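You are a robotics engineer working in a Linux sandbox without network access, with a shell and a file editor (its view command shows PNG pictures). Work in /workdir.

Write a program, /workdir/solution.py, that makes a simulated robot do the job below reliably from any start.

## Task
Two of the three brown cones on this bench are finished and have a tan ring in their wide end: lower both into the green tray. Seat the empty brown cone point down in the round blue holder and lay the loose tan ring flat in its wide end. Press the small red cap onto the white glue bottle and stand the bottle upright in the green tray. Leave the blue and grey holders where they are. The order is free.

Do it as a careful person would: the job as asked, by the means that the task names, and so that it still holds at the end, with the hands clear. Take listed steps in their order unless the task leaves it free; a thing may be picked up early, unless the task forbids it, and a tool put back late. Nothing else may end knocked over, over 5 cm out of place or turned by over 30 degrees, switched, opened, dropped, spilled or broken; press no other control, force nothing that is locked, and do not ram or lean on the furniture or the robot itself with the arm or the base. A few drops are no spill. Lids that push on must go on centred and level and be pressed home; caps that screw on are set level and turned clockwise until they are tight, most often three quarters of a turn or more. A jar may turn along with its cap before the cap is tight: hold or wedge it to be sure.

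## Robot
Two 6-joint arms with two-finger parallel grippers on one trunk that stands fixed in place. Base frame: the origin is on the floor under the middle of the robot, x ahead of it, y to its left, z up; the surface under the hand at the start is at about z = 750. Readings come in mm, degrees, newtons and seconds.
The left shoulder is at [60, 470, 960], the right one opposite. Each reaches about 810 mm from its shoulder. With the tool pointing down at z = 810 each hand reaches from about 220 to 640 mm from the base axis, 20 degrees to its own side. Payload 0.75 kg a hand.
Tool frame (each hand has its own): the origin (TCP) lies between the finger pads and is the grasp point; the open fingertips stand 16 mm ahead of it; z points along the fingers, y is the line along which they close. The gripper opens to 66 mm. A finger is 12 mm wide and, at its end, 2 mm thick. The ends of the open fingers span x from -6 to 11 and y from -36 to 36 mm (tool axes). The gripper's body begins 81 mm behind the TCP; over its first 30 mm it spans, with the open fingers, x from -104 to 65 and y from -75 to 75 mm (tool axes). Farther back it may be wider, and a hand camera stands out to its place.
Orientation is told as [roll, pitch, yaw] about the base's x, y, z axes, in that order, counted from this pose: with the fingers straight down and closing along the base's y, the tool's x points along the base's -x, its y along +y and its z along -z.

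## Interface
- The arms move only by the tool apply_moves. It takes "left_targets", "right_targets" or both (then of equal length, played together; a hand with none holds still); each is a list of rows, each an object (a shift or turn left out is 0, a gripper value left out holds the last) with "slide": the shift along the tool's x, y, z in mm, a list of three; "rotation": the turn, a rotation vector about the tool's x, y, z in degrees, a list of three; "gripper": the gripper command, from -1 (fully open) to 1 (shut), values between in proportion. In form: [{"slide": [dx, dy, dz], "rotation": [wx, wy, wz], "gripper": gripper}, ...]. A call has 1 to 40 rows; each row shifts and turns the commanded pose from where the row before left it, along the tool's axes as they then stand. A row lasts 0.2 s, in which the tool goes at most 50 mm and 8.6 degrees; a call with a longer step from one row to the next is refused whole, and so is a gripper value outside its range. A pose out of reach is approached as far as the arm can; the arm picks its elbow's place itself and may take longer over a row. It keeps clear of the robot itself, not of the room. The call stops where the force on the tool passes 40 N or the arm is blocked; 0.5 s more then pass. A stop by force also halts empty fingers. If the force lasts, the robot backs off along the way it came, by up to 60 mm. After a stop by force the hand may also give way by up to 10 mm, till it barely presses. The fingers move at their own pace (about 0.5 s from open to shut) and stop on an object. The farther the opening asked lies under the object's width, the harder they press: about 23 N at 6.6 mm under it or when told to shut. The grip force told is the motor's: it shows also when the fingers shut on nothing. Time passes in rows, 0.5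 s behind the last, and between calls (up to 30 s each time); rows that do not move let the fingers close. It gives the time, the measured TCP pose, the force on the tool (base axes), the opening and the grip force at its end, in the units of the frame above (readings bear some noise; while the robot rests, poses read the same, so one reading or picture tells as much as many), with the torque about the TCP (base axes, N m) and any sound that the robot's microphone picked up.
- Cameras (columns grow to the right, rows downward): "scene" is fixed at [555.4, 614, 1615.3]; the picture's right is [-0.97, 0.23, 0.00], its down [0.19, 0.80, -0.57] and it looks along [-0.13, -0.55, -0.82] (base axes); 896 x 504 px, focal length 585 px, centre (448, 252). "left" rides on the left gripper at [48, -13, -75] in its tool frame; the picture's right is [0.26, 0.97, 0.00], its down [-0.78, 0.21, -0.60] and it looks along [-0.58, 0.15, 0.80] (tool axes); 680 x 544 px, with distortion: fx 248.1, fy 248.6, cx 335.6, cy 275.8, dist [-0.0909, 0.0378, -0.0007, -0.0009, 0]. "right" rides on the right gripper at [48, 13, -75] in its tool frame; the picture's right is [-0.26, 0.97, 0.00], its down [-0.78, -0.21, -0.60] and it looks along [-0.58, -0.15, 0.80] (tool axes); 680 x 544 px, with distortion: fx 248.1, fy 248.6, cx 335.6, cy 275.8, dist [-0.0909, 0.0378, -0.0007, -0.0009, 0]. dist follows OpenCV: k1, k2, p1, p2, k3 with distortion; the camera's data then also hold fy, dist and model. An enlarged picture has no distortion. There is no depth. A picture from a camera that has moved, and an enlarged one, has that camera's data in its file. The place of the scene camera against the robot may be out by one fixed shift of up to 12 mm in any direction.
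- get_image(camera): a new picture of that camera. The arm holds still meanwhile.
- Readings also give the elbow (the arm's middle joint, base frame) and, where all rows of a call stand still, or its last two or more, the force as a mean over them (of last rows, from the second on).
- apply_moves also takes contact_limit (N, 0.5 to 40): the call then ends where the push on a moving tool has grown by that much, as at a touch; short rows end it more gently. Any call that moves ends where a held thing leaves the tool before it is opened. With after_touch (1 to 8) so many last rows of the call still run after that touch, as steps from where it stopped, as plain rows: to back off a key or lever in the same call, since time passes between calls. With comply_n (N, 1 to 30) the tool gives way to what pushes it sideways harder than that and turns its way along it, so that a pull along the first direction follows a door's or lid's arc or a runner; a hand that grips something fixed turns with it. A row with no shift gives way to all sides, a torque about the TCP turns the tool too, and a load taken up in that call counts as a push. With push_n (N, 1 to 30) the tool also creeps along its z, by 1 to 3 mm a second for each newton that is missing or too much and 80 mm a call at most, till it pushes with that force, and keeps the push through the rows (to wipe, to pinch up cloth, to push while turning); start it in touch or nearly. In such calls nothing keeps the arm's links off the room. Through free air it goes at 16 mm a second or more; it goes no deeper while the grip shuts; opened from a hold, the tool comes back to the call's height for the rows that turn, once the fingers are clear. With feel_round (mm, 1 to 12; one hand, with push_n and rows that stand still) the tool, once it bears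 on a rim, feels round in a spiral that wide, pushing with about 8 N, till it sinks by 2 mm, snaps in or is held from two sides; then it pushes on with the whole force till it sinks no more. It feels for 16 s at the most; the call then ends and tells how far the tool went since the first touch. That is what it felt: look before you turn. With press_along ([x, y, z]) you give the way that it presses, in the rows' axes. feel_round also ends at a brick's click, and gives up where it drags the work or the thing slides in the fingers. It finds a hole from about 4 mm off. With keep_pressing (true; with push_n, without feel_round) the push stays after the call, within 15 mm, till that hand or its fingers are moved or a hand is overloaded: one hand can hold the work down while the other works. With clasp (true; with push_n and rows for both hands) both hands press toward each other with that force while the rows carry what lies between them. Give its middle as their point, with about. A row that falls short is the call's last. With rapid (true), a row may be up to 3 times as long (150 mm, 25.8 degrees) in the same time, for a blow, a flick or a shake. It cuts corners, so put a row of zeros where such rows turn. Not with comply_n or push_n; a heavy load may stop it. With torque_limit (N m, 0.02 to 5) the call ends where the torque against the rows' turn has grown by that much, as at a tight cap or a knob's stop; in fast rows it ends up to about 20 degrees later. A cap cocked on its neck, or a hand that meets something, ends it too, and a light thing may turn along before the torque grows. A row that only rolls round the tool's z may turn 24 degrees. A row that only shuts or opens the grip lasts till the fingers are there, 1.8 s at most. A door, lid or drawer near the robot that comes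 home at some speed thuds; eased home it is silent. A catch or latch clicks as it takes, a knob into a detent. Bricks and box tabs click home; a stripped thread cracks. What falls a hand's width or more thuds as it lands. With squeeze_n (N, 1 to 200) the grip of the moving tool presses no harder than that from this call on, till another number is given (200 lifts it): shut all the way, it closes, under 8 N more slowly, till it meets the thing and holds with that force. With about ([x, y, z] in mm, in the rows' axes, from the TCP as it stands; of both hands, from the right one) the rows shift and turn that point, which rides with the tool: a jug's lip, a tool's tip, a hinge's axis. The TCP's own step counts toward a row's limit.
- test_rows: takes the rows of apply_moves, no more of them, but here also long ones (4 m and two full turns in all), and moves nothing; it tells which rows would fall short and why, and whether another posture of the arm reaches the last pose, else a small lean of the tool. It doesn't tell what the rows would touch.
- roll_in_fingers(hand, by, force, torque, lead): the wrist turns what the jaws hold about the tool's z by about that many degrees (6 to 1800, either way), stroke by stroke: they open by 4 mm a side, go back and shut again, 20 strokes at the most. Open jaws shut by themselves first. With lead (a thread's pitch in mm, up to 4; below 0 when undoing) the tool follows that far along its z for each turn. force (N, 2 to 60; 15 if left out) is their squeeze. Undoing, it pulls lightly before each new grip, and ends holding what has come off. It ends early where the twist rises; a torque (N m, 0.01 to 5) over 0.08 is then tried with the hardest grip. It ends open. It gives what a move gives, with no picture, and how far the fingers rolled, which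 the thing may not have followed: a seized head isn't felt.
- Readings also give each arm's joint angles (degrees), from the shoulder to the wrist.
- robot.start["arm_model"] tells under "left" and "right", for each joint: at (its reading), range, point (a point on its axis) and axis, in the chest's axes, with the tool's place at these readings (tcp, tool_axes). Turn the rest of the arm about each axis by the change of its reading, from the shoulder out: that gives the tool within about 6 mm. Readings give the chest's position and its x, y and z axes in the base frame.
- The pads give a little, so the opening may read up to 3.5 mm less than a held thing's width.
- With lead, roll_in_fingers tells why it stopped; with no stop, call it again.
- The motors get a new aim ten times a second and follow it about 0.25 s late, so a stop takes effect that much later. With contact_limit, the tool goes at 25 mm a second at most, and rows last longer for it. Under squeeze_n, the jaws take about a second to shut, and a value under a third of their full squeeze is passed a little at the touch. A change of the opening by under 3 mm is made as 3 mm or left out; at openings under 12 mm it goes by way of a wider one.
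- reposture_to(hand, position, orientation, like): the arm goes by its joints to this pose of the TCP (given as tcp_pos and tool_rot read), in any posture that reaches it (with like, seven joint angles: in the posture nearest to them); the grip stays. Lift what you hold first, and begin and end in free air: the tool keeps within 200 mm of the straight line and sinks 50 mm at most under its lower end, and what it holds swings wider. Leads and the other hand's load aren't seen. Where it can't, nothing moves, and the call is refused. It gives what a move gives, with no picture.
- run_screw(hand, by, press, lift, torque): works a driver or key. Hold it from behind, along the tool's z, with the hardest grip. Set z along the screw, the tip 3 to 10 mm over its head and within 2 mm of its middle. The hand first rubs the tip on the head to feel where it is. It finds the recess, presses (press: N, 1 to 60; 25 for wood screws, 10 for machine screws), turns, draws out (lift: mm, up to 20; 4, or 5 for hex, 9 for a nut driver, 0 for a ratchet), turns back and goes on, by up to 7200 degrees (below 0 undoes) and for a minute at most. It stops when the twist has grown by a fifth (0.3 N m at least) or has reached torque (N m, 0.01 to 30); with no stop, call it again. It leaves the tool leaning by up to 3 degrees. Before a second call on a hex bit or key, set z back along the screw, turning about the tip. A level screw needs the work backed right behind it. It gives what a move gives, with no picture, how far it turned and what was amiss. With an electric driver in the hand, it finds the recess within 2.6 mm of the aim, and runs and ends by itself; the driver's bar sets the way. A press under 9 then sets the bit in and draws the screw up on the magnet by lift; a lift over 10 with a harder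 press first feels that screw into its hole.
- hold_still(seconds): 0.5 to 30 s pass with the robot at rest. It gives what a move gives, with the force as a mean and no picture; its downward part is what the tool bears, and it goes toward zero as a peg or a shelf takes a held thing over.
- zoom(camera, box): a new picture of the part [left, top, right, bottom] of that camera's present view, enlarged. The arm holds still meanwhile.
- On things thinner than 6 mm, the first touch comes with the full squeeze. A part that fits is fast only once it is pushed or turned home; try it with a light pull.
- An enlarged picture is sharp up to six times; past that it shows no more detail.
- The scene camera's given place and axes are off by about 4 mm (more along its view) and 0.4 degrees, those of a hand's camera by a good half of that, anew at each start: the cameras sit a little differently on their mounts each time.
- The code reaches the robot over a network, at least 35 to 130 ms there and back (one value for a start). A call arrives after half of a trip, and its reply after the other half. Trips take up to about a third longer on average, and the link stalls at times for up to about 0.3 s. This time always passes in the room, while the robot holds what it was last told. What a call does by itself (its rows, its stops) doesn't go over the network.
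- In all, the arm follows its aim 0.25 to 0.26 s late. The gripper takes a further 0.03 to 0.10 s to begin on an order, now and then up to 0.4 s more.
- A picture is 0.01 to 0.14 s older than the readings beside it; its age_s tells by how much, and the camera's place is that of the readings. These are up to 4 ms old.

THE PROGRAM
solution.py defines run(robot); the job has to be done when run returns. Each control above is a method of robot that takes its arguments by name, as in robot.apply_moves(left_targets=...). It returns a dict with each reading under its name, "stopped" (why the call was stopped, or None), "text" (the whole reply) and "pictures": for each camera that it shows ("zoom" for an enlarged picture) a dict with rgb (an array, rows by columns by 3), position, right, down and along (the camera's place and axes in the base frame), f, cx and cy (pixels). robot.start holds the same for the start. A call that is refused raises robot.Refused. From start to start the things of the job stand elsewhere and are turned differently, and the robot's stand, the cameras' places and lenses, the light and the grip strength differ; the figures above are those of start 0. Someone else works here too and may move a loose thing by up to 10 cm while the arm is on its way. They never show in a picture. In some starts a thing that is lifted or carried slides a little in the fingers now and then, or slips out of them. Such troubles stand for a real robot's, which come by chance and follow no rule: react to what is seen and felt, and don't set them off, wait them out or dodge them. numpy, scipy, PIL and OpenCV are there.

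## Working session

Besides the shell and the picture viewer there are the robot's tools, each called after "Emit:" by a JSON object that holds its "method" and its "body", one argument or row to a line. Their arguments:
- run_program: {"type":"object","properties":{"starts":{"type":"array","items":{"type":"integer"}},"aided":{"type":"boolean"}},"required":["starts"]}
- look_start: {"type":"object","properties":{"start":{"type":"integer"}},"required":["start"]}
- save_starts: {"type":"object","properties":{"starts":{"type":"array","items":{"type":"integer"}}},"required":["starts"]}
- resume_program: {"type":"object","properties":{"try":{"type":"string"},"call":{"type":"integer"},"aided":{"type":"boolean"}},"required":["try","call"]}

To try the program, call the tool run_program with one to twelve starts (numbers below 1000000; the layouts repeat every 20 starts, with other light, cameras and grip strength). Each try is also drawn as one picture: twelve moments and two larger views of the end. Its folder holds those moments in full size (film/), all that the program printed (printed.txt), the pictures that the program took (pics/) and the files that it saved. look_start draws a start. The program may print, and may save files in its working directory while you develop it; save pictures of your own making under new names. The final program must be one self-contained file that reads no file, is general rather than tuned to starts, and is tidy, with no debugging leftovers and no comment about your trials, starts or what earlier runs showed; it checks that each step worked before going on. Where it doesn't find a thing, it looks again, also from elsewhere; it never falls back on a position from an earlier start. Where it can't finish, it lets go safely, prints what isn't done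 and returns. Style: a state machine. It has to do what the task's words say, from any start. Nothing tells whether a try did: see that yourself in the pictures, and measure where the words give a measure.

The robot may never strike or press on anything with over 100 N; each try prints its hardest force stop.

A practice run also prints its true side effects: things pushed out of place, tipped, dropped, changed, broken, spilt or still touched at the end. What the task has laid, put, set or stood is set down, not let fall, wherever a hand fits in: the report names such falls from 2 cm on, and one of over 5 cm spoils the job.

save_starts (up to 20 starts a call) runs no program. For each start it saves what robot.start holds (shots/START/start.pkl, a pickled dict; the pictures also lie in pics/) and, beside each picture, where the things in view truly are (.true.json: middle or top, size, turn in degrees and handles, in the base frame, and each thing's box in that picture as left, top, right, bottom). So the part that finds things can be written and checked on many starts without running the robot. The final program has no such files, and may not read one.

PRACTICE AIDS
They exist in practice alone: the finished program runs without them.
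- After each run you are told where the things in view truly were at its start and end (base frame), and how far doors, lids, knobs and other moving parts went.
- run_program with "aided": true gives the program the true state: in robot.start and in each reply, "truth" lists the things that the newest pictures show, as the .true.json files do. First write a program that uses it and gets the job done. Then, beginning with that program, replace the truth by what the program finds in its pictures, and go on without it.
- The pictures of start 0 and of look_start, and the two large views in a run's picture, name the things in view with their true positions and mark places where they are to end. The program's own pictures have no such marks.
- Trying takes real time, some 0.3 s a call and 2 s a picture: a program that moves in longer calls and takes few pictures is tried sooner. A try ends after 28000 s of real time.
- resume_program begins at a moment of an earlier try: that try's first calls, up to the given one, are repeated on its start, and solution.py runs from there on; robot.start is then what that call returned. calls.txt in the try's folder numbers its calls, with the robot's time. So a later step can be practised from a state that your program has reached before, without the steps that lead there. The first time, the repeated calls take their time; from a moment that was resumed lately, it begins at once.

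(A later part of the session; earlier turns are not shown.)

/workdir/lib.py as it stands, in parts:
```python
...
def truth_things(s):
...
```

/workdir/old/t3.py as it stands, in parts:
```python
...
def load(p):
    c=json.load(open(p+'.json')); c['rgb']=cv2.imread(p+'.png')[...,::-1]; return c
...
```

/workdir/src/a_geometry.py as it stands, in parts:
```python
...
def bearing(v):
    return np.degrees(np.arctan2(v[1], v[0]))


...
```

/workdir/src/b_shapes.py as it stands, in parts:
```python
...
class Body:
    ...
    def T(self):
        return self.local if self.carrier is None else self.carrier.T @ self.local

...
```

```bash
cd /workdir; cat src/d_arm.py src/e_world.py src/f_plan.py; cat dev_survey.py d1.py
```

```text
# ---------------------------------------------------------------- arms
# Joints: waist, shoulder, elbow, forearm roll, wrist pitch, wrist roll.

SHOULDER = np.array([60.0, 470.0, 0.0])
UPPER_ARM = np.array([59.55, 0.0, 300.0])
FOREARM = 300.0
HAND = 199.8
FULLY_OPEN = 66.0
LOWEST_JOINTS = np.array([-110, -80, 42, -165, -98, -166])
HIGHEST_JOINTS = np.array([110, 63, 165, 165, 118, 166])
SINGULAR_PITCH = 12.0
ARM_SLACK = np.array([1.5, 1.0, 1.0, 3.0, 3.0, 3.0, 5.0, 5.0, 4.0])
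ARM_DRIFT = np.array([0.1, 0.08, 0.08, 0.3, 0.25, 0.3, 0.3, 0.3, 0.3])
MOUNT_SLACK = np.array([3.0, 3.0, 3.0, 0.25, 0.25, 0.25])


class Trouble(Exception):
    """A step did not go as planned."""


def links(shoulder, q):
    """The poses of upper arm, forearm, wrist and tool."""
    upper = pose(shoulder, rot_z(q[0]) @ rot_y(q[1]))
    fore = upper @ pose(UPPER_ARM, rot_y(q[2]))
    wrist = fore @ pose(FOREARM * UP, rot_z(q[3]) @ rot_y(q[4]))
    return upper, fore, wrist, wrist @ pose(HAND * UP, rot_z(q[5]))


def joint_levers(shoulder, q):
    """The nudge about the base's origin that a degree of each joint gives the tool."""
    upper, fore, wrist, _ = links(shoulder, q)
    axes = np.array([UP, upper[:3, 1], fore[:3, 1], fore[:3, 2], wrist[:3, 1], wrist[:3, 2]])
    points = np.array([link[:3, 3] for link in (upper, upper, fore, wrist, wrist, wrist)])
    return np.c_[np.radians(np.cross(points, axes)), axes].T


def solutions(shoulder, T):
    """Joints for the tool poses, for both signs of the wrist pitch; NaN where out of reach."""
    way = T[..., :3, 3] - HAND * T[..., :3, 2] - shoulder
    out, length = np.hypot(way[..., 0], way[..., 1]), np.linalg.norm(UPPER_ARM)
    cosine = ((way ** 2).sum(-1) - length ** 2 - FOREARM ** 2) / (2 * length * FOREARM)
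    bend = np.arccos(np.where(np.abs(cosine) < 1, cosine, np.nan))
    lean = np.arctan2(out, way[..., 2]) - np.arctan2(FOREARM * np.sin(bend), length + FOREARM * np.cos(bend))
    crank = np.arctan2(UPPER_ARM[0], UPPER_ARM[2])
    arm = np.degrees([np.arctan2(way[..., 1], way[..., 0]), lean - crank, bend + crank])
    W = rot_y(-arm[1] - arm[2]) @ rot_z(-arm[0]) @ T[..., :3, :3]
    return np.array([np.stack([*arm, *np.degrees([np.arctan2(k * W[..., 1, 2], k * W[..., 0, 2]),
                                                  k * np.arccos(np.clip(W[..., 2, 2], -1, 1)),
                                                  np.arctan2(k * W[..., 2, 1], -k * W[..., 2, 0])])], -1)
                     for k in (1, -1)])


def row(A, B):
    """The row of apply_moves that leads from pose A to pose B."""
    step = inverse(A) @ B
    return {"slide": step[:3, 3].tolist(), "rotation": to_rotvec(step[:3, :3]).tolist()}


class Arm:
    """One arm. q holds the joints as read; T is the true tool pose, as far as pictures tell it."""

    def __init__(self, robot, side, belief):
        self.robot, self.side, self.belief = robot, side, belief
        self.outward = 1 if side == "left" else -1
        self.signs = np.array([-self.outward, 1, 1, -self.outward, 1, -self.outward])
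        self.shoulder = robot.start["chest position"] + self.outward * SHOULDER * [self.outward, 1, 1]
        self.errors = np.zeros(9)
        self.extra_lead = np.zeros((3, 6))
        self.q, self.held, self.in_step = None, None, False
        belief.restart(self, ARM_SLACK)
        self.note(robot.start)
        self.command = self.q + self.lead(self.q, 0)
        self.mount = inverse(self.read(self.q)) @ camera_pose(robot.start["pictures"][side])
        self.camera = Body(self.mount, self)
        belief.restart(self.camera, MOUNT_SLACK)

    def read(self, q):
        return links(self.shoulder, q)[3]

    def true(self, q):
        return shifted(self.read(q + self.errors[:6]), self.errors[6:])

    def solve(self, T):
        """The joint readings at which the tool is truly at the poses, for both wrist postures."""
        return solutions(self.shoulder, shifted(T, -self.errors[6:])) - self.errors[:6]

    def nearest(self, T, q):
        options = self.solve(T)
        options[:, 3::2] = q[3::2] + wrap(options[:, 3::2] - q[3::2])
        if np.isnan(options).any():
            raise Trouble("out of reach")
        return options[np.abs(options - q).sum(1).argmin()]

    def levers(self):
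        return {self: np.c_[joint_levers(self.shoulder + self.errors[6:], self.q + self.errors[:6]), np.eye(6, 3)]}

    def correct(self, step):
        self.errors = self.errors + step
        self.T = self.true(self.q)

    def take_pose(self, T, q):
        """Adopts the joints near q that give the tool pose as read, which is finer than they are."""
        J = np.linalg.solve(lever(T[:3, 3]), joint_levers(self.shoulder, q)) * np.repeat([1, 3], 3)[:, None]
        miss = difference(T, self.read(q)) * np.repeat([1, 3], 3)
        q = q + np.linalg.solve(J.T @ J + 0.05 * np.eye(6), J.T @ miss)
        if self.q is not None:
            self.belief.loosen(self, ARM_DRIFT * np.sqrt(min(np.abs(q - self.q).max() / 30, 2)))
        self.q, self.T = q, self.true(q)

    def note(self, reply):
        R = Rotation.from_euler("xyz", reply[f"{self.side}_tool_rot"], degrees=True).as_matrix()
        joints = np.delete(reply[f"{self.side}_joint angles"], 2) * self.signs
        self.take_pose(pose(reply[f"{self.side}_tcp_pos"], R @ FINGERS_DOWN), joints)
        self.opening = reply[f"{self.side}_opening"]
        self.reply = reply

    def blades(self, opening=None):
        half = (self.opening if opening is None else opening) / 2
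        return [Thing("finger", BLADES[side], pose([0, side * half, 0]), self) for side in (1, -1)]

    def behind_blades(self, opening=None):
        half = (self.opening if opening is None else opening) / 2
        return [Thing("knuckle", KNUCKLES[side], pose([0, side * half, 0]), self) for side in (1, -1)] \
            + [Thing("palm", PALM, np.eye(4), self)]

    def hand(self, opening=None):
        return self.blades(opening) + self.behind_blades(opening) + [Thing("wrist", WRIST, np.eye(4), self)]

    def whole(self):
        upper, fore = links(self.shoulder, self.q)[:2]
        return self.hand() + [Thing("link", LINK, T) for T in (upper @ pose(UPPER_ARM * [0.4, 0, 0]), fore)]

    def lead(self, q, way):
        """How far the command must lie ahead of each joint to move it that way, or to hold it (0)."""
        upper, fore, wrist, tool = (link[:3, 3] @ level(q[0]) / 300 for link in links(np.zeros(3), q))
        on_shoulder = 0.45 * fore + 0.4 * wrist + 0.15 * tool - upper
        on_elbow = 0.65 * wrist + 0.35 * tool - fore
        sag = np.array([0, 1.08 * on_shoulder, 0.4 * on_elbow, 0, 0, 0])
        friction = np.array([0.18, 0.55 + 0.6 * abs(on_shoulder), 0.5, 0.2, 0.35, 0.22])
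        return way * friction - sag + self.extra_lead[way, np.arange(6)]

    def call(self, control, **arguments):
        try:
            reply = control(**arguments)
        except self.robot.Refused as refusal:
            raise Trouble(f"refused: {refusal}") from refusal
        self.note(reply)
        if reply["stopped"] or np.abs(self.q - self.command).max() > 15:
            self.command, self.in_step = self.q + self.lead(self.q, 0), False
            raise Trouble(f"stopped: {reply['stopped'] or 'fell short'}")
        return reply

    def send(self, commands, pace, **options):
        """Moves the command through these joint values, at most pace mm a row."""
        rows, ends = [], []
        previous = self.command
        for command in commands:
            mm, degrees = np.linalg.norm(difference(self.read(command), self.read(previous)).reshape(2, 3), axis=1)
            n = int(max(mm / pace, degrees / 6, np.abs(command - previous).max() / 7)) + 1
            steps = np.linspace(previous, command, n + 1)
            rows += [row(self.read(a), self.read(b)) for a, b in zip(steps, steps[1:])]
            ends += list(steps[1:])
            previous = command
        for first in range(0, len(rows), 40):
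            self.command = ends[:first + 40][-1]
            self.call(self.robot.apply_moves, **{f"{self.side}_targets": rows[first:first + 40]}, **options)

    def follow(self, path, learn=True):
        """Takes the joints along the path, one point a row, and leaves them at rest."""
        commands, previous = [], self.q
        total = np.abs(np.diff(np.vstack([self.q, path]), axis=0)).sum(0)
        way = np.zeros(6, int)
        for q in path:
            before, way = way, (np.sign(q - previous) * (total > [0.05, 0.05, 0.07, 0.2, 0.15, 0.4])).astype(int)
            if (way != before)[:3].any():
                commands.append(previous + self.lead(previous, way))
            commands.append(q + self.lead(q, way))
            previous = q
        self.send(commands + commands[-1:] * 2 + [previous + self.lead(previous, 0)], 45)
        if learn:
            extra = self.extra_lead[way, np.arange(6)] + 0.5 * (previous - self.q) * np.abs(way)
            self.extra_lead[way, np.arange(6)] = np.clip(extra, -0.7, 0.7)

    def line(self, T, pace):
        """The joints on the straight way to the tool pose."""
        path = [self.q]
        for step in between(self.T, T, pace, 5):
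            path.append(self.nearest(step, path[-1]))
        return np.array(path[1:])

    def swing(self, start, end, pace):
        """The joints on the straight way in joint space."""
        coarse = np.array([self.read(q)[:3, 3] for q in np.linspace(start, end, 7)])
        length = 6 * np.linalg.norm(np.diff(coarse, axis=0), axis=1).max()
        return np.linspace(start, end, int(max(length / pace, np.abs(end - start).max() / 6)) + 2)[1:]

    def miss(self, T):
        """How far the fingertips are from where they would be at the tool pose."""
        tips = box((4,), (-20, 20), (10,))
        return np.linalg.norm(apply(T, tips) - apply(self.T, tips), axis=1).max()

    def move(self, T, pace=20, tolerance=np.inf):
        """Goes straight to the tool pose and corrects itself until it is within the tolerance."""
        self.follow(self.line(T, pace))
        for _ in range(4):
            if self.miss(T) <= tolerance:
                break
            self.follow(self.line(T, pace))
        return self.miss(T)

    def reposture(self, q):
        command, before = q + self.lead(q, 0), self.command
        T, self.command = self.read(command), command
        try:
            self.call(self.robot.reposture_to, hand=self.side, position=T[:3, 3].tolist(),
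                      orientation=Rotation.from_matrix(T[:3, :3] @ FINGERS_DOWN).as_euler("xyz", degrees=True).tolist(),
                      like=np.insert(command * self.signs, 2, 0).tolist())
        except Trouble:
            self.command = before if self.command is command else self.command
            raise
        self.in_step = True

    def grip(self, opening, **options):
        value = float(np.clip(1 - 2 * opening / FULLY_OPEN, -1, 1))
        self.call(self.robot.apply_moves, **{f"{self.side}_targets": [{"gripper": value}, {}]}, **options)


# ---------------------------------------------------------------- what is on the bench

BENCH_LOW, BENCH_HIGH = np.array([280.0, -560.0]), np.array([800.0, 560.0])
SCENE_SLACK = np.array([8.0, 8.0, 8.0, 0.4, 0.4, 0.4])
RESTING_SLACK = np.array([8.0, 8.0, 0.3, 0.3, 0.3, 10.0])
CONE_SEAT = 4.0
CONE_SLOPE = 18.5
FINGER_TIP = np.array([4.0, 0.0, 16.3])


def resting(shape, R, turns):
    """The shape lying on the level with these axes, its middle over the origin, at each turn."""
    T = pose(-R @ shape.centre, R)
    return list(pose(R=rot_z(np.array(turns))) @ shifted(T, -apply(T, shape.points)[:, 2].min() * UP))


def grips(headings, dips, height, depth, cost=0.0):
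    """Tool poses in a thing's frame, with the fingertips that deep past its axis at that height."""
    axes = [aim(heading, dip) for heading in headings for dip in dips]
    return [(pose(height * UP - R @ (FINGER_TIP - depth * UP), R), cost) for R in axes]


class Kind:
    """How a kind of thing rests, as it should and after a fall, and how it is taken."""

    def __init__(self, shape, usual, fallen, sure, grips=(), opening=FULLY_OPEN, widths=(0, 0), standoff=0, lift=0):
        self.shape, self.usual, self.fallen, self.sure = shape, usual, fallen, sure
        self.grips, self.grip_costs = np.array([g[0] for g in grips]), np.array([g[1] for g in grips])
        self.opening, self.widths, self.standoff, self.lift = opening, widths, standoff, lift


ALL_ROUND, SIXTH = range(0, 360, 15), range(0, 60, 20)
UPRIGHT, OVER = np.eye(3), rot_x(180)
CONES = Kind(
    CONE, resting(CONE, UPRIGHT, SIXTH),
    resting(CONE, rot_y(90 - CONE_SLOPE) @ rot_z(-30), ALL_ROUND) + resting(CONE, OVER, SIXTH), 0.55,
    grips(range(0, 360, 60), (20,), 62, 12) + grips(range(0, 360, 60), (14, 26), 62, 12, 1.0)
    + grips(range(30, 360, 60), (-15, 0, 15, 25, 40, 140, 155, 165, 180, 195), 55, 10, 8.0),
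    widths=(34, 62), standoff=90, lift=65)
KINDS = {
    "tray": Kind(TRAY, resting(TRAY, UPRIGHT, range(0, 180, 10)), [], 0.4),
    "blue holder": Kind(BLUE_HOLDER, [np.eye(4)], [], 0.5),
    "grey holder": Kind(GREY_HOLDER, [np.eye(4)], [], 0.55),
    "first cone": CONES,
    "second cone": CONES,
    "empty cone": CONES,
    "ring": Kind(
        RING, resting(RING, UPRIGHT, SIXTH), resting(RING, OVER, SIXTH), 0.6,
        sum((grips(range(0, 360, 60), (dip,), 14.7, 5, abs(dip - 90) / 10) for dip in range(50, 131, 10)), []),
        widths=(52, 62), standoff=55, lift=40),
    "cap": Kind(
        CAP, [np.eye(4)], resting(CAP, rot_y(92.4), ALL_ROUND), 0.7,
        sum((grips(ALL_ROUND, (dip,), 23, 8, abs(dip - 80) / 15) for dip in (50, 60, 70, 80, 90, 105)), [])
        + grips(ALL_ROUND, (30, 45, 135, 150), 20, 2.5, 8.0),
        opening=36, widths=(5, 15), standoff=60, lift=40),
    "bottle": Kind(
        BOTTLE, resting(BOTTLE, UPRIGHT, range(0, 180, 45)), resting(BOTTLE, rot_x(90), ALL_ROUND), 0.65,
        grips((0, 180), (30, 40, 50, 58), 40, 12) + grips((90, 270), (30, 40, 50, 58), 38, 12, 2.0)
        + grips((90, 270), (25, 35, 45, 135, 145), 36, 7, 8.0),
        opening=58, widths=(14, 37), standoff=75, lift=40),
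}


class World:
    """The things found so far, and the cameras that keep them up to date."""

    def __init__(self, robot):
        self.robot, self.belief, self.things = robot, Belief(), {}
        self.arms = {side: Arm(robot, side, self.belief) for side in ("left", "right")}
        self.scene = Body(camera_pose(robot.start["pictures"]["scene"]))
        self.belief.restart(self.scene, SCENE_SLACK)
        self.white = {name: bench_colour(picture["rgb"]) for name, picture in robot.start["pictures"].items()}

    def view(self, name, picture=None):
        picture = picture or self.robot.get_image(camera=name)["pictures"][name]
        own = self.arms.get(name)
        blinds = sum((arm.behind_blades() if arm is own else arm.whole() for arm in self.arms.values()), [])
        return View(picture, own.camera if own else self.scene, self.white[name], blinds + (own.blades() if own else []))

    def floor(self, point):
        """The height of what a thing at this point would rest on."""
        tray = self.things.get("tray")
        if tray and (np.abs(apply(inverse(tray.T), point)[:2]) < TRAY_FLOOR[:2]).all():
            return BENCH_Z + TRAY_FLOOR[2]
        return BENCH_Z

    def holder_at(self, point):
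        holders = [t for t in self.things.values() if t.shape in (BLUE_HOLDER, GREY_HOLDER)]
        return next((t for t in holders if np.linalg.norm((t.position - point)[:2]) < 20), None)

    def put(self, thing, slack=RESTING_SLACK):
        """Enters the thing as resting on the bench, in the tray or in a holder."""
        holder = thing.shape is CONE and tilt(thing.T) < 30 and self.holder_at(thing.middle)
        level = BENCH_Z + CONE_SEAT if holder else BENCH_Z if thing.shape is TRAY else self.floor(thing.middle)
        thing.ride(None)
        thing.local = shifted(thing.T, (level - apply(thing.T, thing.shape.points)[:, 2].min()) * UP)
        self.things[thing.name] = thing
        self.belief.restart(thing, np.maximum(slack, [0, 0, 1, 1.5, 1.5, 0]) if holder else slack)

    def update(self, view):
        """Corrects everything by the view, leaving out what is not where it was thought to be."""
        things = [t for t in self.things.values() if view.covers(t)]
        arm = view.camera.carrier
        fingers = [b for b in view.blinds if b.name == "finger" and b.carrier is arm and not arm.held]
        for _ in range(2):
            fit = Fit(self.belief, view, things + fingers, self.things.values())
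            fit.search()
            fit.search()
            fit.refine()
            astray = [t for t in things if t.seen > 0.15 and t.quality < 0.35]
            if not astray:
                break
            fit.undo()
            things = [t for t in things if t not in astray]
        else:
            return
        fit.keep()

    def find(self, view, name, rests, low=BENCH_LOW, high=BENCH_HIGH):
        """Looks for the thing in the view and adopts a find that beats what was known."""
        kind = KINDS[name]
        thing = self.things.get(name) or Thing(name, kind.shape, np.eye(4))
        others = [t for t in self.things.values() if t.carrier is not thing]
        found = detect(view, thing, others, rests, low, high)
        if found is None or merit(found) < max(kind.sure, merit(thing) + 0.15):
            return False
        thing.local, thing.carrier = found.T, None
        self.put(thing)
        fit = Fit(self.belief, view, [thing], self.things.values())
        fit.refine()
        fit.keep()
        return True


# ---------------------------------------------------------------- planning

ROOMY = 35.0


class Obstacles:
    """What a moving hand has to keep clear of. Fingers and load may come close to the things aimed at."""

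    def __init__(self, world, arm, aimed_at=(), carried=()):
        things = [t for t in world.things.values() if t not in carried and t.carrier not in carried]
        things += [part for other in world.arms.values() if other is not arm for part in other.hand()]
        clouds = [(t, apply(t.T, t.shape.cloud)) for t in things]
        self.cloud = np.vstack([cloud for _, cloud in clouds])
        self.beside = np.vstack([cloud for t, cloud in clouds if t not in aimed_at and t.carrier not in aimed_at])
        self.world = world

    def room(self, solids, T):
        """How much room the solids, posed in the tool frame, have with the tool at T."""
        room = ROOMY
        for solid in solids:
            S = T @ solid.local
            points = apply(S, solid.shape.points)
            fine = solid.name == "finger" or solid.shape.colour != "black"
            cloud = self.beside if fine else self.cloud
            cloud = cloud[(np.abs(cloud - apply(S, solid.centre)) < solid.shape.radius + ROOMY).all(1)]
            cloud = apply(inverse(S), cloud)
            gap = min(PLATFORM.gap(points, ROOMY), *(part.gap(cloud, ROOMY) for part in solid.shape.parts))
            above = points[:, 2].min() - self.world.floor(points[points[:, 2].argmin()])
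            room = min(room, gap + 4 * fine, above + 8 * fine)
        return room


def load_of(world, thing, grip):
    """The thing and what rides on it, as solids in the tool frame."""
    riders = [t for t in world.things.values() if t.carrier is thing]
    return [thing.at(inverse(grip))] + [t.at(inverse(grip) @ t.local) for t in riders]


def postures(arm, poses):
    """The best joints for each run of tool poses, and how awkward they are (infinite if unusable)."""
    q = arm.solve(poses)
    usable = ((q > LOWEST_JOINTS) & (q < HIGHEST_JOINTS)).all((-1, -2)) \
        & (np.abs(q[..., 4]) > SINGULAR_PITCH).all(-1) & (np.ptp(q, axis=-2) < 50).all(-1)
    cost = (0.15 * np.maximum(70 - q[..., 2], 0) + 0.25 * np.maximum(28 - np.abs(q[..., 4]), 0)
            + 0.01 * np.abs(q[..., 3]) + 0.05 * np.maximum(np.abs(q[..., 3]) - 100, 0) + 0.005 * np.abs(q[..., 5]))
    cost = np.where(usable, cost.max(-1), np.inf)
    best = cost.argmin(0), np.arange(len(poses))
    return q[best], cost[best]


def backed(T, distance):
    return shifted(T, -distance * T[..., :3, 2])


def cramp(room):
    return np.inf if room < 6 else 0.2 * max(25 - room, 0) + 0.6 * max(12 - room, 0)


def raised(arm, q, height):
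    """The joints with the shoulder drawn back until the tool is at least that high."""
    for lift in range(0, 60, 2):
        lifted = q - lift * np.eye(6)[1]
        if arm.true(lifted)[2, 3] >= height:
            break
    return lifted


def travel(world, arm, goal):
    """Takes the arm to these joints: up, across above everything, and down."""
    carried = [arm.held] if arm.held else []
    solids = arm.hand() + (load_of(world, arm.held, inverse(arm.held.local)) if arm.held else [])
    obstacles = Obstacles(world, arm, carried=carried)
    for height in range(900, 1200, 30):
        start, end = raised(arm, arm.q, height), raised(arm, goal, height)
        across = arm.swing(start, end, 40)
        smooth = arm.in_step and (np.vstack([start, across])[:, 4] * np.sign(end[4]) > 0.7 * SINGULAR_PITCH).all()
        if (smooth or height >= 960) and all(obstacles.room(solids, arm.true(q)) >= 30 for q in across):
            break
    else:
        raise Trouble("no clear way")
    up, down = arm.swing(arm.q, start, 30), arm.swing(end, goal, 25)
    if smooth:
        arm.follow(np.vstack([up, across, down]))
    else:
        if start[1] < arm.q[1]:
            arm.follow(up)
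        arm.reposture(end)
        if end[1] < goal[1]:
            arm.follow(down)


def park(world, arm):
    """Folds the arm back over the robot's own platform, out of the way and out of the picture."""
    T = pose(arm.shoulder + 265 * level(-60 * arm.outward) + 90 * UP, aim(-60 * arm.outward, 85))
    goal = solutions(arm.shoulder, T)[0]
    if np.abs(goal - arm.q).max() > 5:
        travel(world, arm, goal)


def lookout(world, point, turn=0):
    """An arm and its joints from which its camera overlooks the point."""
    options = []
    for arm in world.arms.values():
        axes = [aim(bearing(point - arm.shoulder) + turn, dip) for dip in (68, 60, 75, 25)]
        poses = np.array([[backed(pose(point + 40 * UP, R), 180 / -R[2, 2])] for R in axes])
        q, cost = postures(arm, poses)
        cost = cost + np.arange(len(axes)) + np.linalg.norm(point - arm.shoulder) / 100
        options.append((cost.min(), arm, q[cost.argmin(), 0]))
    cost, arm, q = min(options, key=lambda option: option[0])
    if np.isinf(cost):
        raise Trouble("no view of that place")
    return arm, q


import pickle,time
def run(robot):
    np.set_printoptions(precision=2,suppress=True,linewidth=190)
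    w=World(robot); log=[]
    def state(): return {h:dict(a.reply,pictures=None,truth=None) for h,a in w.arms.items()}
    def pic(c): 
        r=robot.get_image(camera=c); log.append((c,state(),{k:v for k,v in r['pictures'][c].items() if k!='rgb'}))
    try:
        for a in w.arms.values():
            park(w,a)
        pic('scene')
        blue=np.array([t['top'] for t in robot.start['truth'] if t['name']=='blue cone holder'][0],float)
        v=w.view('scene',robot.start['pictures']['scene']); uv=v.project(np.array([blue+[20,-170,40]]))[0][0]
        l,t=np.clip(uv-[150,84],0,[896-300,504-168]); r=robot.zoom(camera='scene',box=[int(l),int(t),int(l)+300,int(t)+168])
        for dy in (-80,-260):
            a,q=lookout(w,blue+[30,dy,0])
            for o in w.arms.values():
                if o is not a: park(w,o)
            travel(w,a,q); print(a.side,q.round(),(a.q-q).round(2)); pic(a.side)
    finally:
        pickle.dump(log,open('log.pkl','wb'))
from lib import *
def up(yaws,z=0): return [pose(z*UP,rot_z(a)) for a in yaws]
order=[('tray',TRAY,up(range(0,180,10))),('blue holder',BLUE_HOLDER,up([0])),('grey holder',GREY_HOLDER,up([0])),('c1',CONE,up(range(0,60,20),2)),('c2',CONE,up(range(0,60,20),2)),('c3',CONE,up(range(0,60,20),2)),('ring',RING,up(range(0,60,20))),('cap',CAP,up([0])),('bottle',BOTTLE,up(range(0,180,45)))]
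ims=[]
for s in range(20):
    d=pickle.load(open(f'shots/{s}/start.pkl','rb')); p=d['pictures']['scene']; tr=truth_things(s)
    v=View(p,Body(camera_pose(p)),bench_colour(p['rgb'])); got=[]; line=''; t0=time.time()
    for n,sh,rests in order:
        t1=time.time(); t=detect(v,Thing(n,sh,np.eye(4)),got,rests,(270,-600),(800,600))
        if t is None: line+=f' | {n[:4]} none'; continue
        e=min([np.linalg.norm((t.position-x.position)[:2]) for x in tr.values() if x.shape is sh],default=-1)
        line+=' | %s %.2f %3d%s'%(n[:4],merit(t),e,'!' if e>25 else ' ')
        if merit(t)>0.4: got.append(t)
    print('%2d'%s,line,'%.1fs'%(time.time()-t0)); ims.append(draw(v,got))
tile(ims,4,'pics/m.png',0.5)
```

View /workdir/start0/pics/000_scene.png

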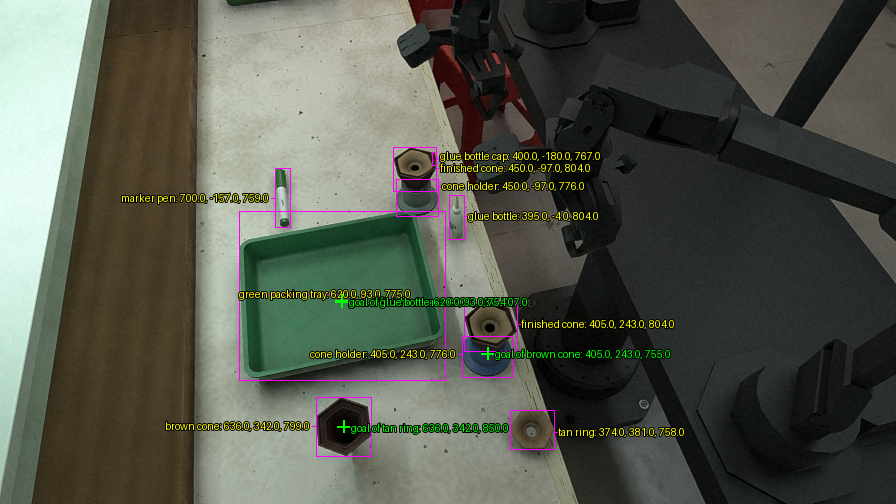

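```bash
cd /workdir; ls runs runs/007_start0 runs/007_start0/pics; cat mont.py; cat watchdog.txt; cat runs/007_start0/calls.txt | cut -c1-200; cat shots/0/pics/000_scene.true.json | head -c 3000
```

```text
runs:
002_start5
003_start5
004_start5
005_start10
005_start5
005_start7
006_start1
006_start2
006_start3
007_start0
007_start12
007_start13
007_start14
007_start16
007_start19
007_start3
007_start4
007_start7
007_start8

runs/007_start0:
calls.txt
film
film.png
log.pkl
pics
printed.txt
solution.py

runs/007_start0/pics:
000_left.json
000_left.png
000_right.json
000_right.png
000_scene.json
000_scene.png
003_scene.json
003_scene.png
004_zoom.json
004_zoom.png
006_left.json
006_left.png
010_right.json
010_right.png
import sys
from PIL import Image, ImageDraw
def mont(files,out,cols=2,scale=1.0,crop=None):
    ims=[Image.open(f).convert('RGB') for f in files]
    if crop: ims=[i.crop(crop) for i in ims]
    w=int(max(i.width for i in ims)*scale);h=int(max(i.height for i in ims)*scale)
    rows=(len(ims)+cols-1)//cols
    W=Image.new('RGB',(w*cols,h*rows))
    for k,i in enumerate(ims):
        i=i.resize((int(i.width*scale),int(i.height*scale)),Image.LANCZOS)
        ImageDraw.Draw(i).text((3,3),'/'.join(files[k].split('/')[-3::2]),fill=(255,255,0))
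        W.paste(i,((k%cols)*w,(k//cols)*h))
    W.save(out)
if __name__=='__main__':
    mont(sys.argv[4:],sys.argv[1],int(sys.argv[2]),float(sys.argv[3]))
import os as _os, threading as _th, sys as _sys
def _dog():
    print('WATCHDOG'); _sys.stdout.flush(); _os._exit(3)
_t=_th.Timer(LIMIT,_dog); _t.daemon=True; _t.start()
1 1.3 s reposture_to
2 3.1 s reposture_to
3 3.2 s get_image
4 3.3 s zoom
5 6.5 s apply_moves
6 6.5 s get_image
7 9.7 s apply_moves
8 13.0 s apply_moves
9 13.1 s get_image
{"time_s": 0.0, "things": [{"name": "finished cone", "centre": [405.0, 243.0, 804.0], "size": [82.0, 71.0, 99.0], "yaw": -90.0, "tilt": 0, "foot_top_z": [754.0, 853.0], "box": [464, 301, 517, 351]}, {"name": "green packing tray", "centre": [620.0, 93.0, 775.0], "size": [250.0, 300.0, 50.0], "yaw": -90.0, "tilt": 0, "foot_top_z": [750.0, 800.0], "box": [239, 211, 445, 380]}, {"name": "finished cone", "centre": [450.0, -97.0, 804.0], "size": [82.0, 71.0, 99.0], "yaw": -90.0, "tilt": 0, "foot_top_z": [754.0, 853.0], "box": [393, 147, 436, 191]}, {"name": "brown cone", "centre": [636.0, 342.0, 799.0], "size": [82.0, 71.0, 99.0], "yaw": -152.0, "tilt": 0, "foot_top_z": [750.0, 849.0], "box": [316, 397, 371, 456]}, {"name": "blue cone holder", "top": [405.0, 243.0, 755.0], "size": [36.0, 36.0], "yaw": -90.0}, {"name": "tan ring", "centre": [374.0, 381.0, 758.0], "size": [67.0, 58.0, 16.0], "yaw": -14.0, "tilt": 0, "foot_top_z": [750.0, 766.0], "box": [510, 410, 554, 449]}, {"name": "glue bottle", "centre": [395.0, -4.0, 804.0], "size": [34.0, 23.0, 108.0], "yaw": 101.0, "tilt": 0, "foot_top_z": [750.0, 858.0], "box": [449, 195, 464, 239]}, {"name": "green packing tray", "top": [620.0, 93.0, 754.0], "size": [228.0, 278.0], "yaw": -90.0}, {"name": "cone holder", "centre": [450.0, -97.0, 776.0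], "size": [84.0, 80.0, 52.0], "yaw": -90.0, "tilt": 0, "foot_top_z": [750.0, 802.0], "box": [396, 179, 438, 216]}, {"name": "glue bottle cap", "centre": [400.0, -180.0, 767.0], "size": [15.0, 15.0, 34.0], "yaw": -90.0, "tilt": 0, "foot_top_z": [750.0, 784.0], "box": [432, 152, 436, 165]}, {"name": "cone holder", "centre": [405.0, 243.0, 776.0], "size": [84.0, 80.0, 52.0], "yaw": -90.0, "tilt": 0, "foot_top_z": [750.0, 802.0], "box": [462, 336, 512, 377]}, {"name": "marker pen", "centre": [700.0, -157.0, 759.0], "size": [135.0, 20.0, 18.0], "yaw": -90.0, "tilt": 0, "foot_top_z": [750.0, 768.0], "box": [275, 168, 290, 227]}]}
```

```bash
cd /workdir; F=""; for s in 0 3 4 7; do F="$F $(ls runs/007_start$s/pics/*_scene.png | tail -1) $(ls runs/007_start$s/pics/*_zoom.png) $(ls runs/007_start$s/pics/0*.png | tail -2)"; done; python mont.py pics/m.png 4 0.55 $F; F=""; for s in 8 12 13 16; do F="$F $(ls runs/007_start$s/pics/*_scene.png | tail -1) $(ls runs/007_start$s/pics/*_zoom.png) $(ls runs/007_start$s/pics/0*.png | tail -2)"; done; python mont.py pics/m2.png 4 0.55 $F
```

```text
(no output)
```

View /workdir/pics/m.png

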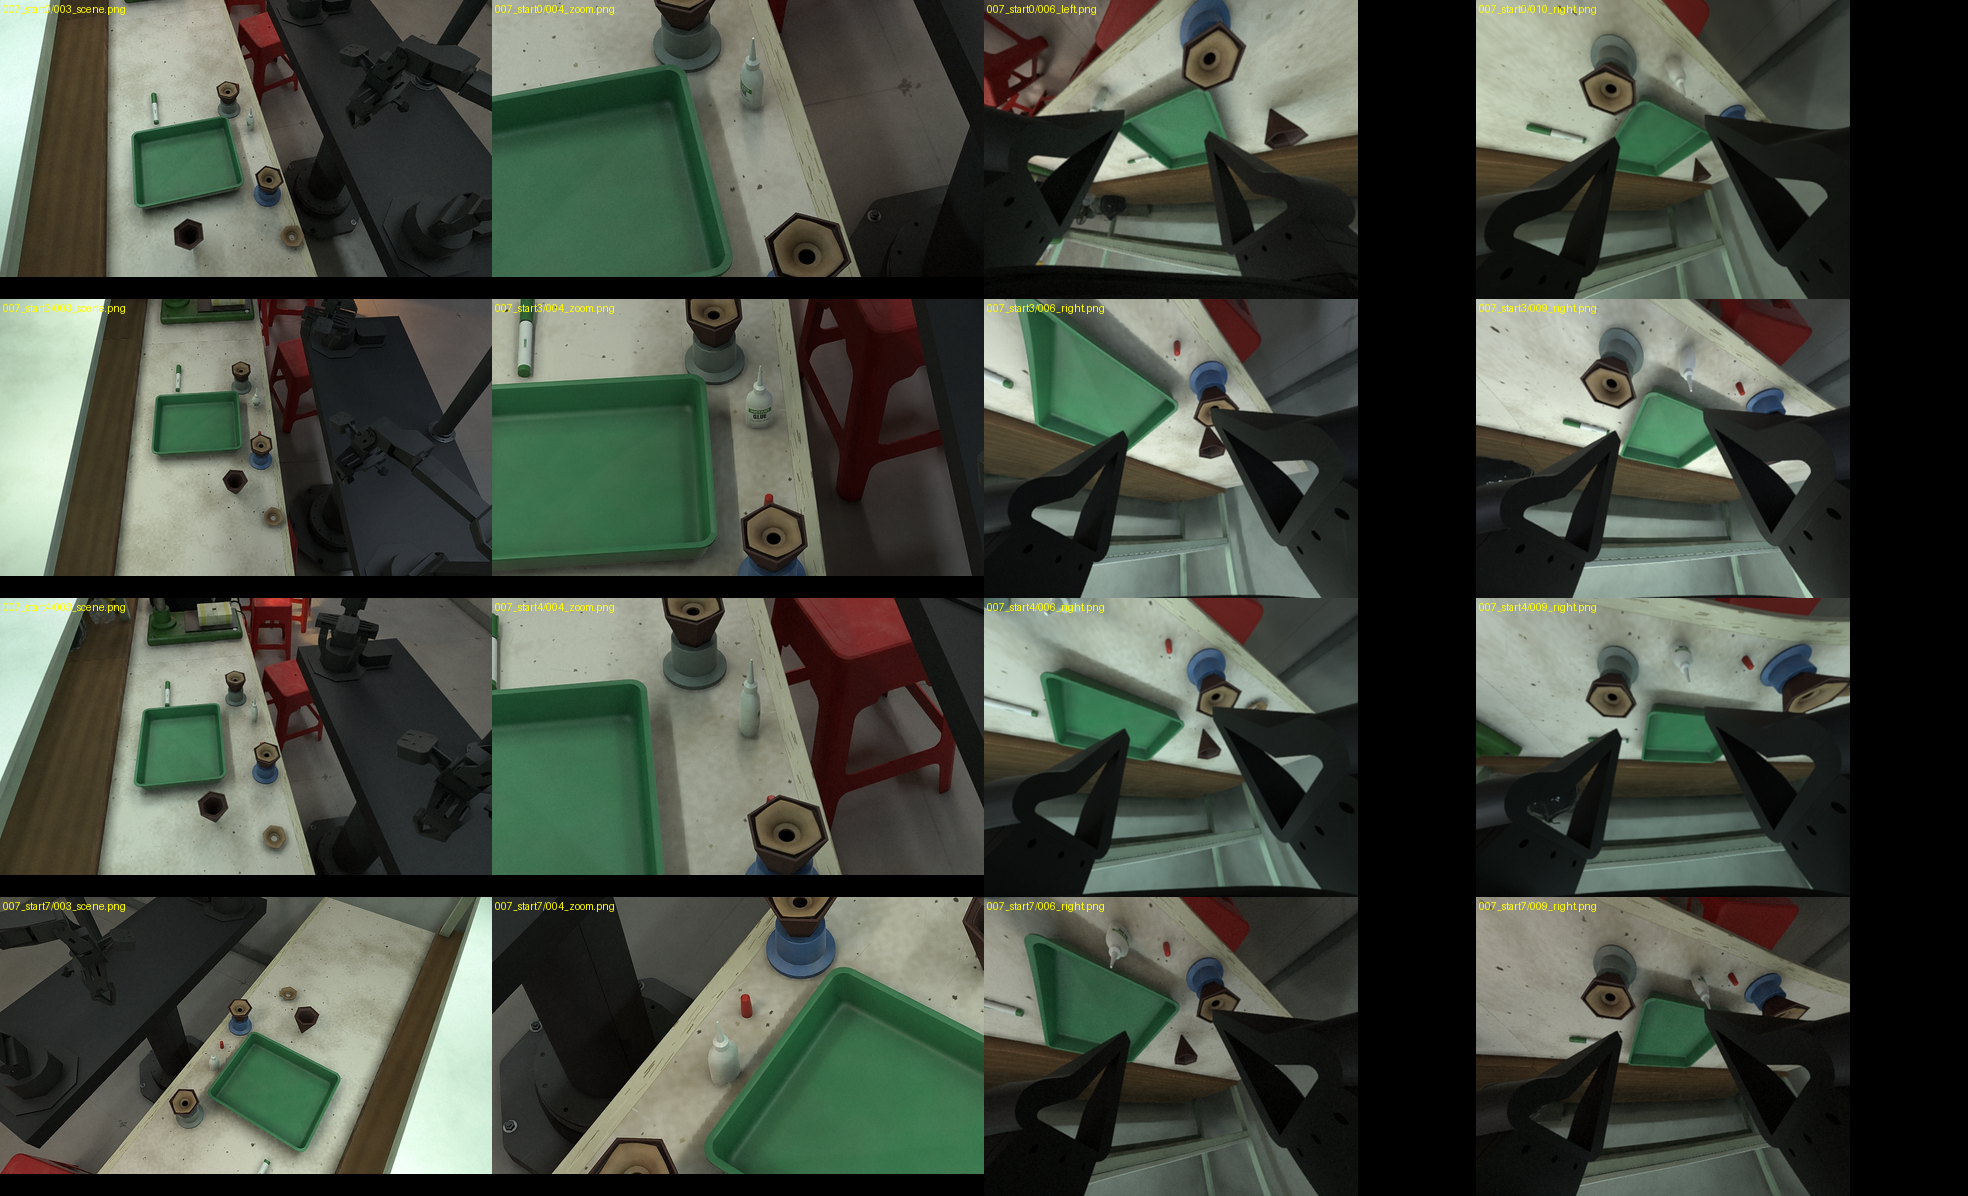

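```bash
cd /workdir; cat > tab2.py <<'E'
from lib import *
for s in range(20):
    t=truth_things(s); l='%2d'%s
    for n in ['blue holder','tray','empty cone','ring','cap','bottle']:
        if n in t:
            p=t[n].position; l+=' | %s %3d %4d %4d'%(n[:4],p[0],p[1],bearing(t[n].T[:3,0]))
        else: l+=' | %s    -         '%n[:4]
    d=pickle.load(open(f'shots/{s}/start.pkl','rb')); print(l,'| cam',np.round(d['pictures']['scene']['position']).astype(int))
E
python tab2.py; cat runs/007_start3/printed.txt; cat calib.py | head -80
```

```text
 0 | blue 405  243    0 | tray 620   93  -90 | empt 636  342 -152 | ring 374  381  -14 | cap 400 -180  -90 | bott 395   -4  101 | cam [ 555  614 1615]
 1 | blue 355  148    0 | tray 570   -2  -90 | empt 610  248  164 | ring 399  305  -82 | cap 350   70  -90 | bott 335  -43   91 | cam [1075  804 1567]
 2 | blue 375   50    0 | tray 590 -100  -90 | empt 661  100  -93 | ring 419  186  -63 | cap 400 -180  -90 | bott 406  -74  -22 | cam [ 668  514 1494]
 3 | blue 405   16    0 | tray 620 -134  -90 | empt 497  139  -68 | ring 384  232   37 | cap 400  -80  -90 | bott 400 -219 -179 | cam [ 492  689 1884]
 4 | blue 405  -87    0 | tray 649 -215  178 | empt 568   49  -82 | ring 421  118 -143 | cap 400 -180  -90 | bott 400 -315  -90 | cam [ 548  435 1543]
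 5 | blue 405   17    0 | tray 629  -96   91 | empt 634  114  -46 | ring 444  261  122 | cap 400 -180  -90 | bott 422 -131  122 | cam [ 238 -685 1409]
 6 | blue 405   82    0 | tray 620  -53   93 | empt 623  177 -112 | ring 422  302  133 | cap 400 -180  -90 | bott 384 -118  -94 | cam [ 723 -490 1563]
 7 | blue 405   23    0 | tray 620 -127  -90 | empt 598  111   98 | ring 481  235  -14 | cap 400  -80  -90 | bott 424 -154 -108 | cam [ 735 -487 1602]
 8 | blue 405   85    0 | tray 620  -65  -90 | empt 620  152  131 | ring 496  321  116 | cap 400   20  -90 | bott 392  -78   -3 | cam [ 433 -613 1497]
 9 | blue 405   58    0 | tray 620  -92  -90 | empt 634   95  172 | ring 515  237  153 | cap 400 -130  -90 | bott 377  -29   74 | cam [ 654  488 1582]
10 | blue 355  164    0 | tray 570   14  -90 | empt 598  223  106 | ring 425  358  122 | cap 350   70  -90 | bott 346  -66  -72 | cam [1024   60 1513]
11 | blue 355  147    0 | tray 570   -3  -90 | empt 543  250  -45 | ring 460  373  -14 | cap 350   70  -90 | bott 329  -59 -147 | cam [ 539 -574 1461]
12 | blue 355  168    0 | tray 570   18  -90 | empt 635  237   94 | ring 349  270  103 | cap 350   70  -90 | bott 341   -2 -112 | cam [ 508  727 1392]
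13 | blue 405   -9    0 | tray 667 -147  -86 | empt 525   48   14 | ring 390  196  135 | cap 400  -80  -90 | bott 425 -248  137 | cam [ 788 -695 1456]
14 | blue 355  167    0 | tray 570   17  -90 | empt 541  254 -177 | ring 327  286 -162 | cap 350   70  -90 | bott 332   17   33 | cam [ 454  901 1758]
15 | blue 405   49    0 | tray 620 -101  -90 | empt 561   96  -24 | ring 523  227 -167 | cap 400 -130  -90 | bott 393  -68   17 | cam [ 312  673 1363]
16 | blue 405   48    0 | tray 620 -102  -90 | empt 589  148    6 | ring 461  285  -58 | cap 400 -130  -90 | bott 406 -200 -148 | cam [ 616  524 1590]
17 | blue 355  166    0 | tray 570   16  -90 | empt 630  207 -106 | ring 518  274  171 | cap 350   70  -90 | bott 362  -62  133 | cam [ 586  519 1584]
18 | blue 374   50    0 | tray 589 -100  -90 | empt 525  157 -128 | ring 416  296  102 | cap 400 -180  -90 | bott 378 -125  121 | cam [ 731  390 1636]
19 | blue 405   65    0 | tray 620  -85  -90 | empt 674  119 -123 | ring 509  225 -170 | cap 400 -130  -90 | bott 380  -59  -46 | cam [1101  628 1687]
right [47. 11. 95. -0. 52.  0.] [ 0.24 -0.52  0.2   0.16  0.52  0.09]
right [ 31.  -9. 120.   0.  47.  -0.] [ 0.21  0.86 -0.37 -0.26  0.02  0.16]
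from dims import *
from scipy.spatial import cKDTree
def calibrate(D,keys,build,views,rounds=4,reach=(6,4,3,3,3,3),prior=3.0,verbose=True):
    """views: list of dict(view, things, slack, blinds?) ; thing.key names its shape"""
    D=dict(D); D0=dict(D)
    for it in range(rounds):
        S=build(D); Sp={k:build({**D,k:D[k]+0.3}) for k in keys}
        H=np.eye(len(keys))/prior**2; g=np.array([(D0[k]-D[k])/prior**2 for k in keys]); res={}
        for V in views:
            v=V['view']; th=V['things']
            for t in th+V.get('others',[]): t.shape=S[t.key]
            al=th+V.get('others',[])
            pv=v.eye if v.pivot is None else v.pivot
            Jc=[];Jd=[];r=[];w=[]
            for t in th:
                o=Outline(v,t,al)
                if o.count<6: continue
                off,wo=o.measure(v,reach[min(it,len(reach)-1)])
                jd=np.zeros((o.count,len(keys)))
                eye=apply(inverse(t.T),v.eye)
                def dense(sh):
                    P=[];
                    for part in sh.parts:
                        e,out=part.outline(eye); P.append((e,out))
                    E_=np.vstack([p[0] for p in P]);O=np.vstack([p[1] for p in P])
                    if sh.hole:
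                        for rim in sh.hole_ends:
                            e=np.stack([rim,np.roll(rim,-1,0)],1); out=unit(np.cross(e[:,0]-eye,e[:,1]-eye)); out*=np.sign(((rim.mean(0)-rim)*out).sum(1))[:,None]
                            E_=np.vstack([E_,e]);O=np.vstack([O,out])
                    p=apply(inverse(t.T),o.points); ou=o.outs@t.T[:3,:3]
                    a=E_[:,0]-eye;b=E_[:,1]-eye; u=unit(p-eye); ua=unit(a);ub=unit(b)
                    d=ub-ua; tt=np.clip(((u[:,None]-ua)*d).sum(-1)/((d*d).sum(-1)+1e-12),0,1)
                    dist=np.linalg.norm(u[:,None]-ua-tt[...,None]*d,axis=-1)+(ou@O.T<0.7)
                    k=dist.argmin(1)
                    return -((p-eye)*O[k]).sum(1)
                for i,k in enumerate(keys):
                    sh=Sp[k][t.key]
                    if np.array_equal(sh.points,t.shape.points) and (not sh.hole or np.array_equal(sh.hole.points,t.shape.hole.points)): continue
                    jd[:,i]=np.clip(dense(sh)/0.3,-2,2)*(o.pull*o.outs).sum(1)
                px=np.linalg.norm(o.pull,axis=1); noise=0.4+0.2*px
                Jc.append(-o.levers(pv)*V['slack']);Jd.append(jd);r.append(off)
                w.append(wo*min(1,40/o.count)/noise**2/(1+(off/(max(1,3-it)*1.5*noise))**2)**2)
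                res.setdefault(t.key,[]).append(np.median(np.abs(off/px)))
            if not r: continue
            Jc,Jd,r,w=map(np.concatenate,(Jc,Jd,r,w))
            mv=difference(v.T,V['T0']); mv[:3]=apply(v.T@inverse(V['T0']),V['p0'])-V['p0']; mv/=V['slack']
            A=Jc.T@(Jc*w[:,None])+np.eye(6);B=Jc.T@(Jd*w[:,None]);a=Jc.T@(w*r)-mv
            Ai=np.linalg.inv(A)
            H+=Jd.T@(Jd*w[:,None])-B.T@Ai@B; g+=Jd.T@(w*r)-B.T@Ai@a
            V['sol']=(Ai,B,a)
        x=np.linalg.solve(H,g); x=np.clip(x,-3,3)
        for V in views:
            if 'sol' in V:
                Ai,B,a=V.pop('sol'); ch=Ai@(a-B@x)*V['slack']
                if V.get('fixblinds'): V['view'].T=nudged(V['view'].T,ch)
                else: move_camera(V['view'],ch)
        for k,dx in zip(keys,x): D[k]=round(float(D[k]+dx),2)
        if verbose: print(it,'step %.2f'%np.abs(x).max(),{k:round(float(np.median(v)),2) for k,v in res.items()})
    sd=np.sqrt(np.diag(np.linalg.inv(H)))
    print(' '.join('%s=%.1f(%.1f)'%(k,D[k],s) for k,s in zip(keys,sd)))
    return D
```

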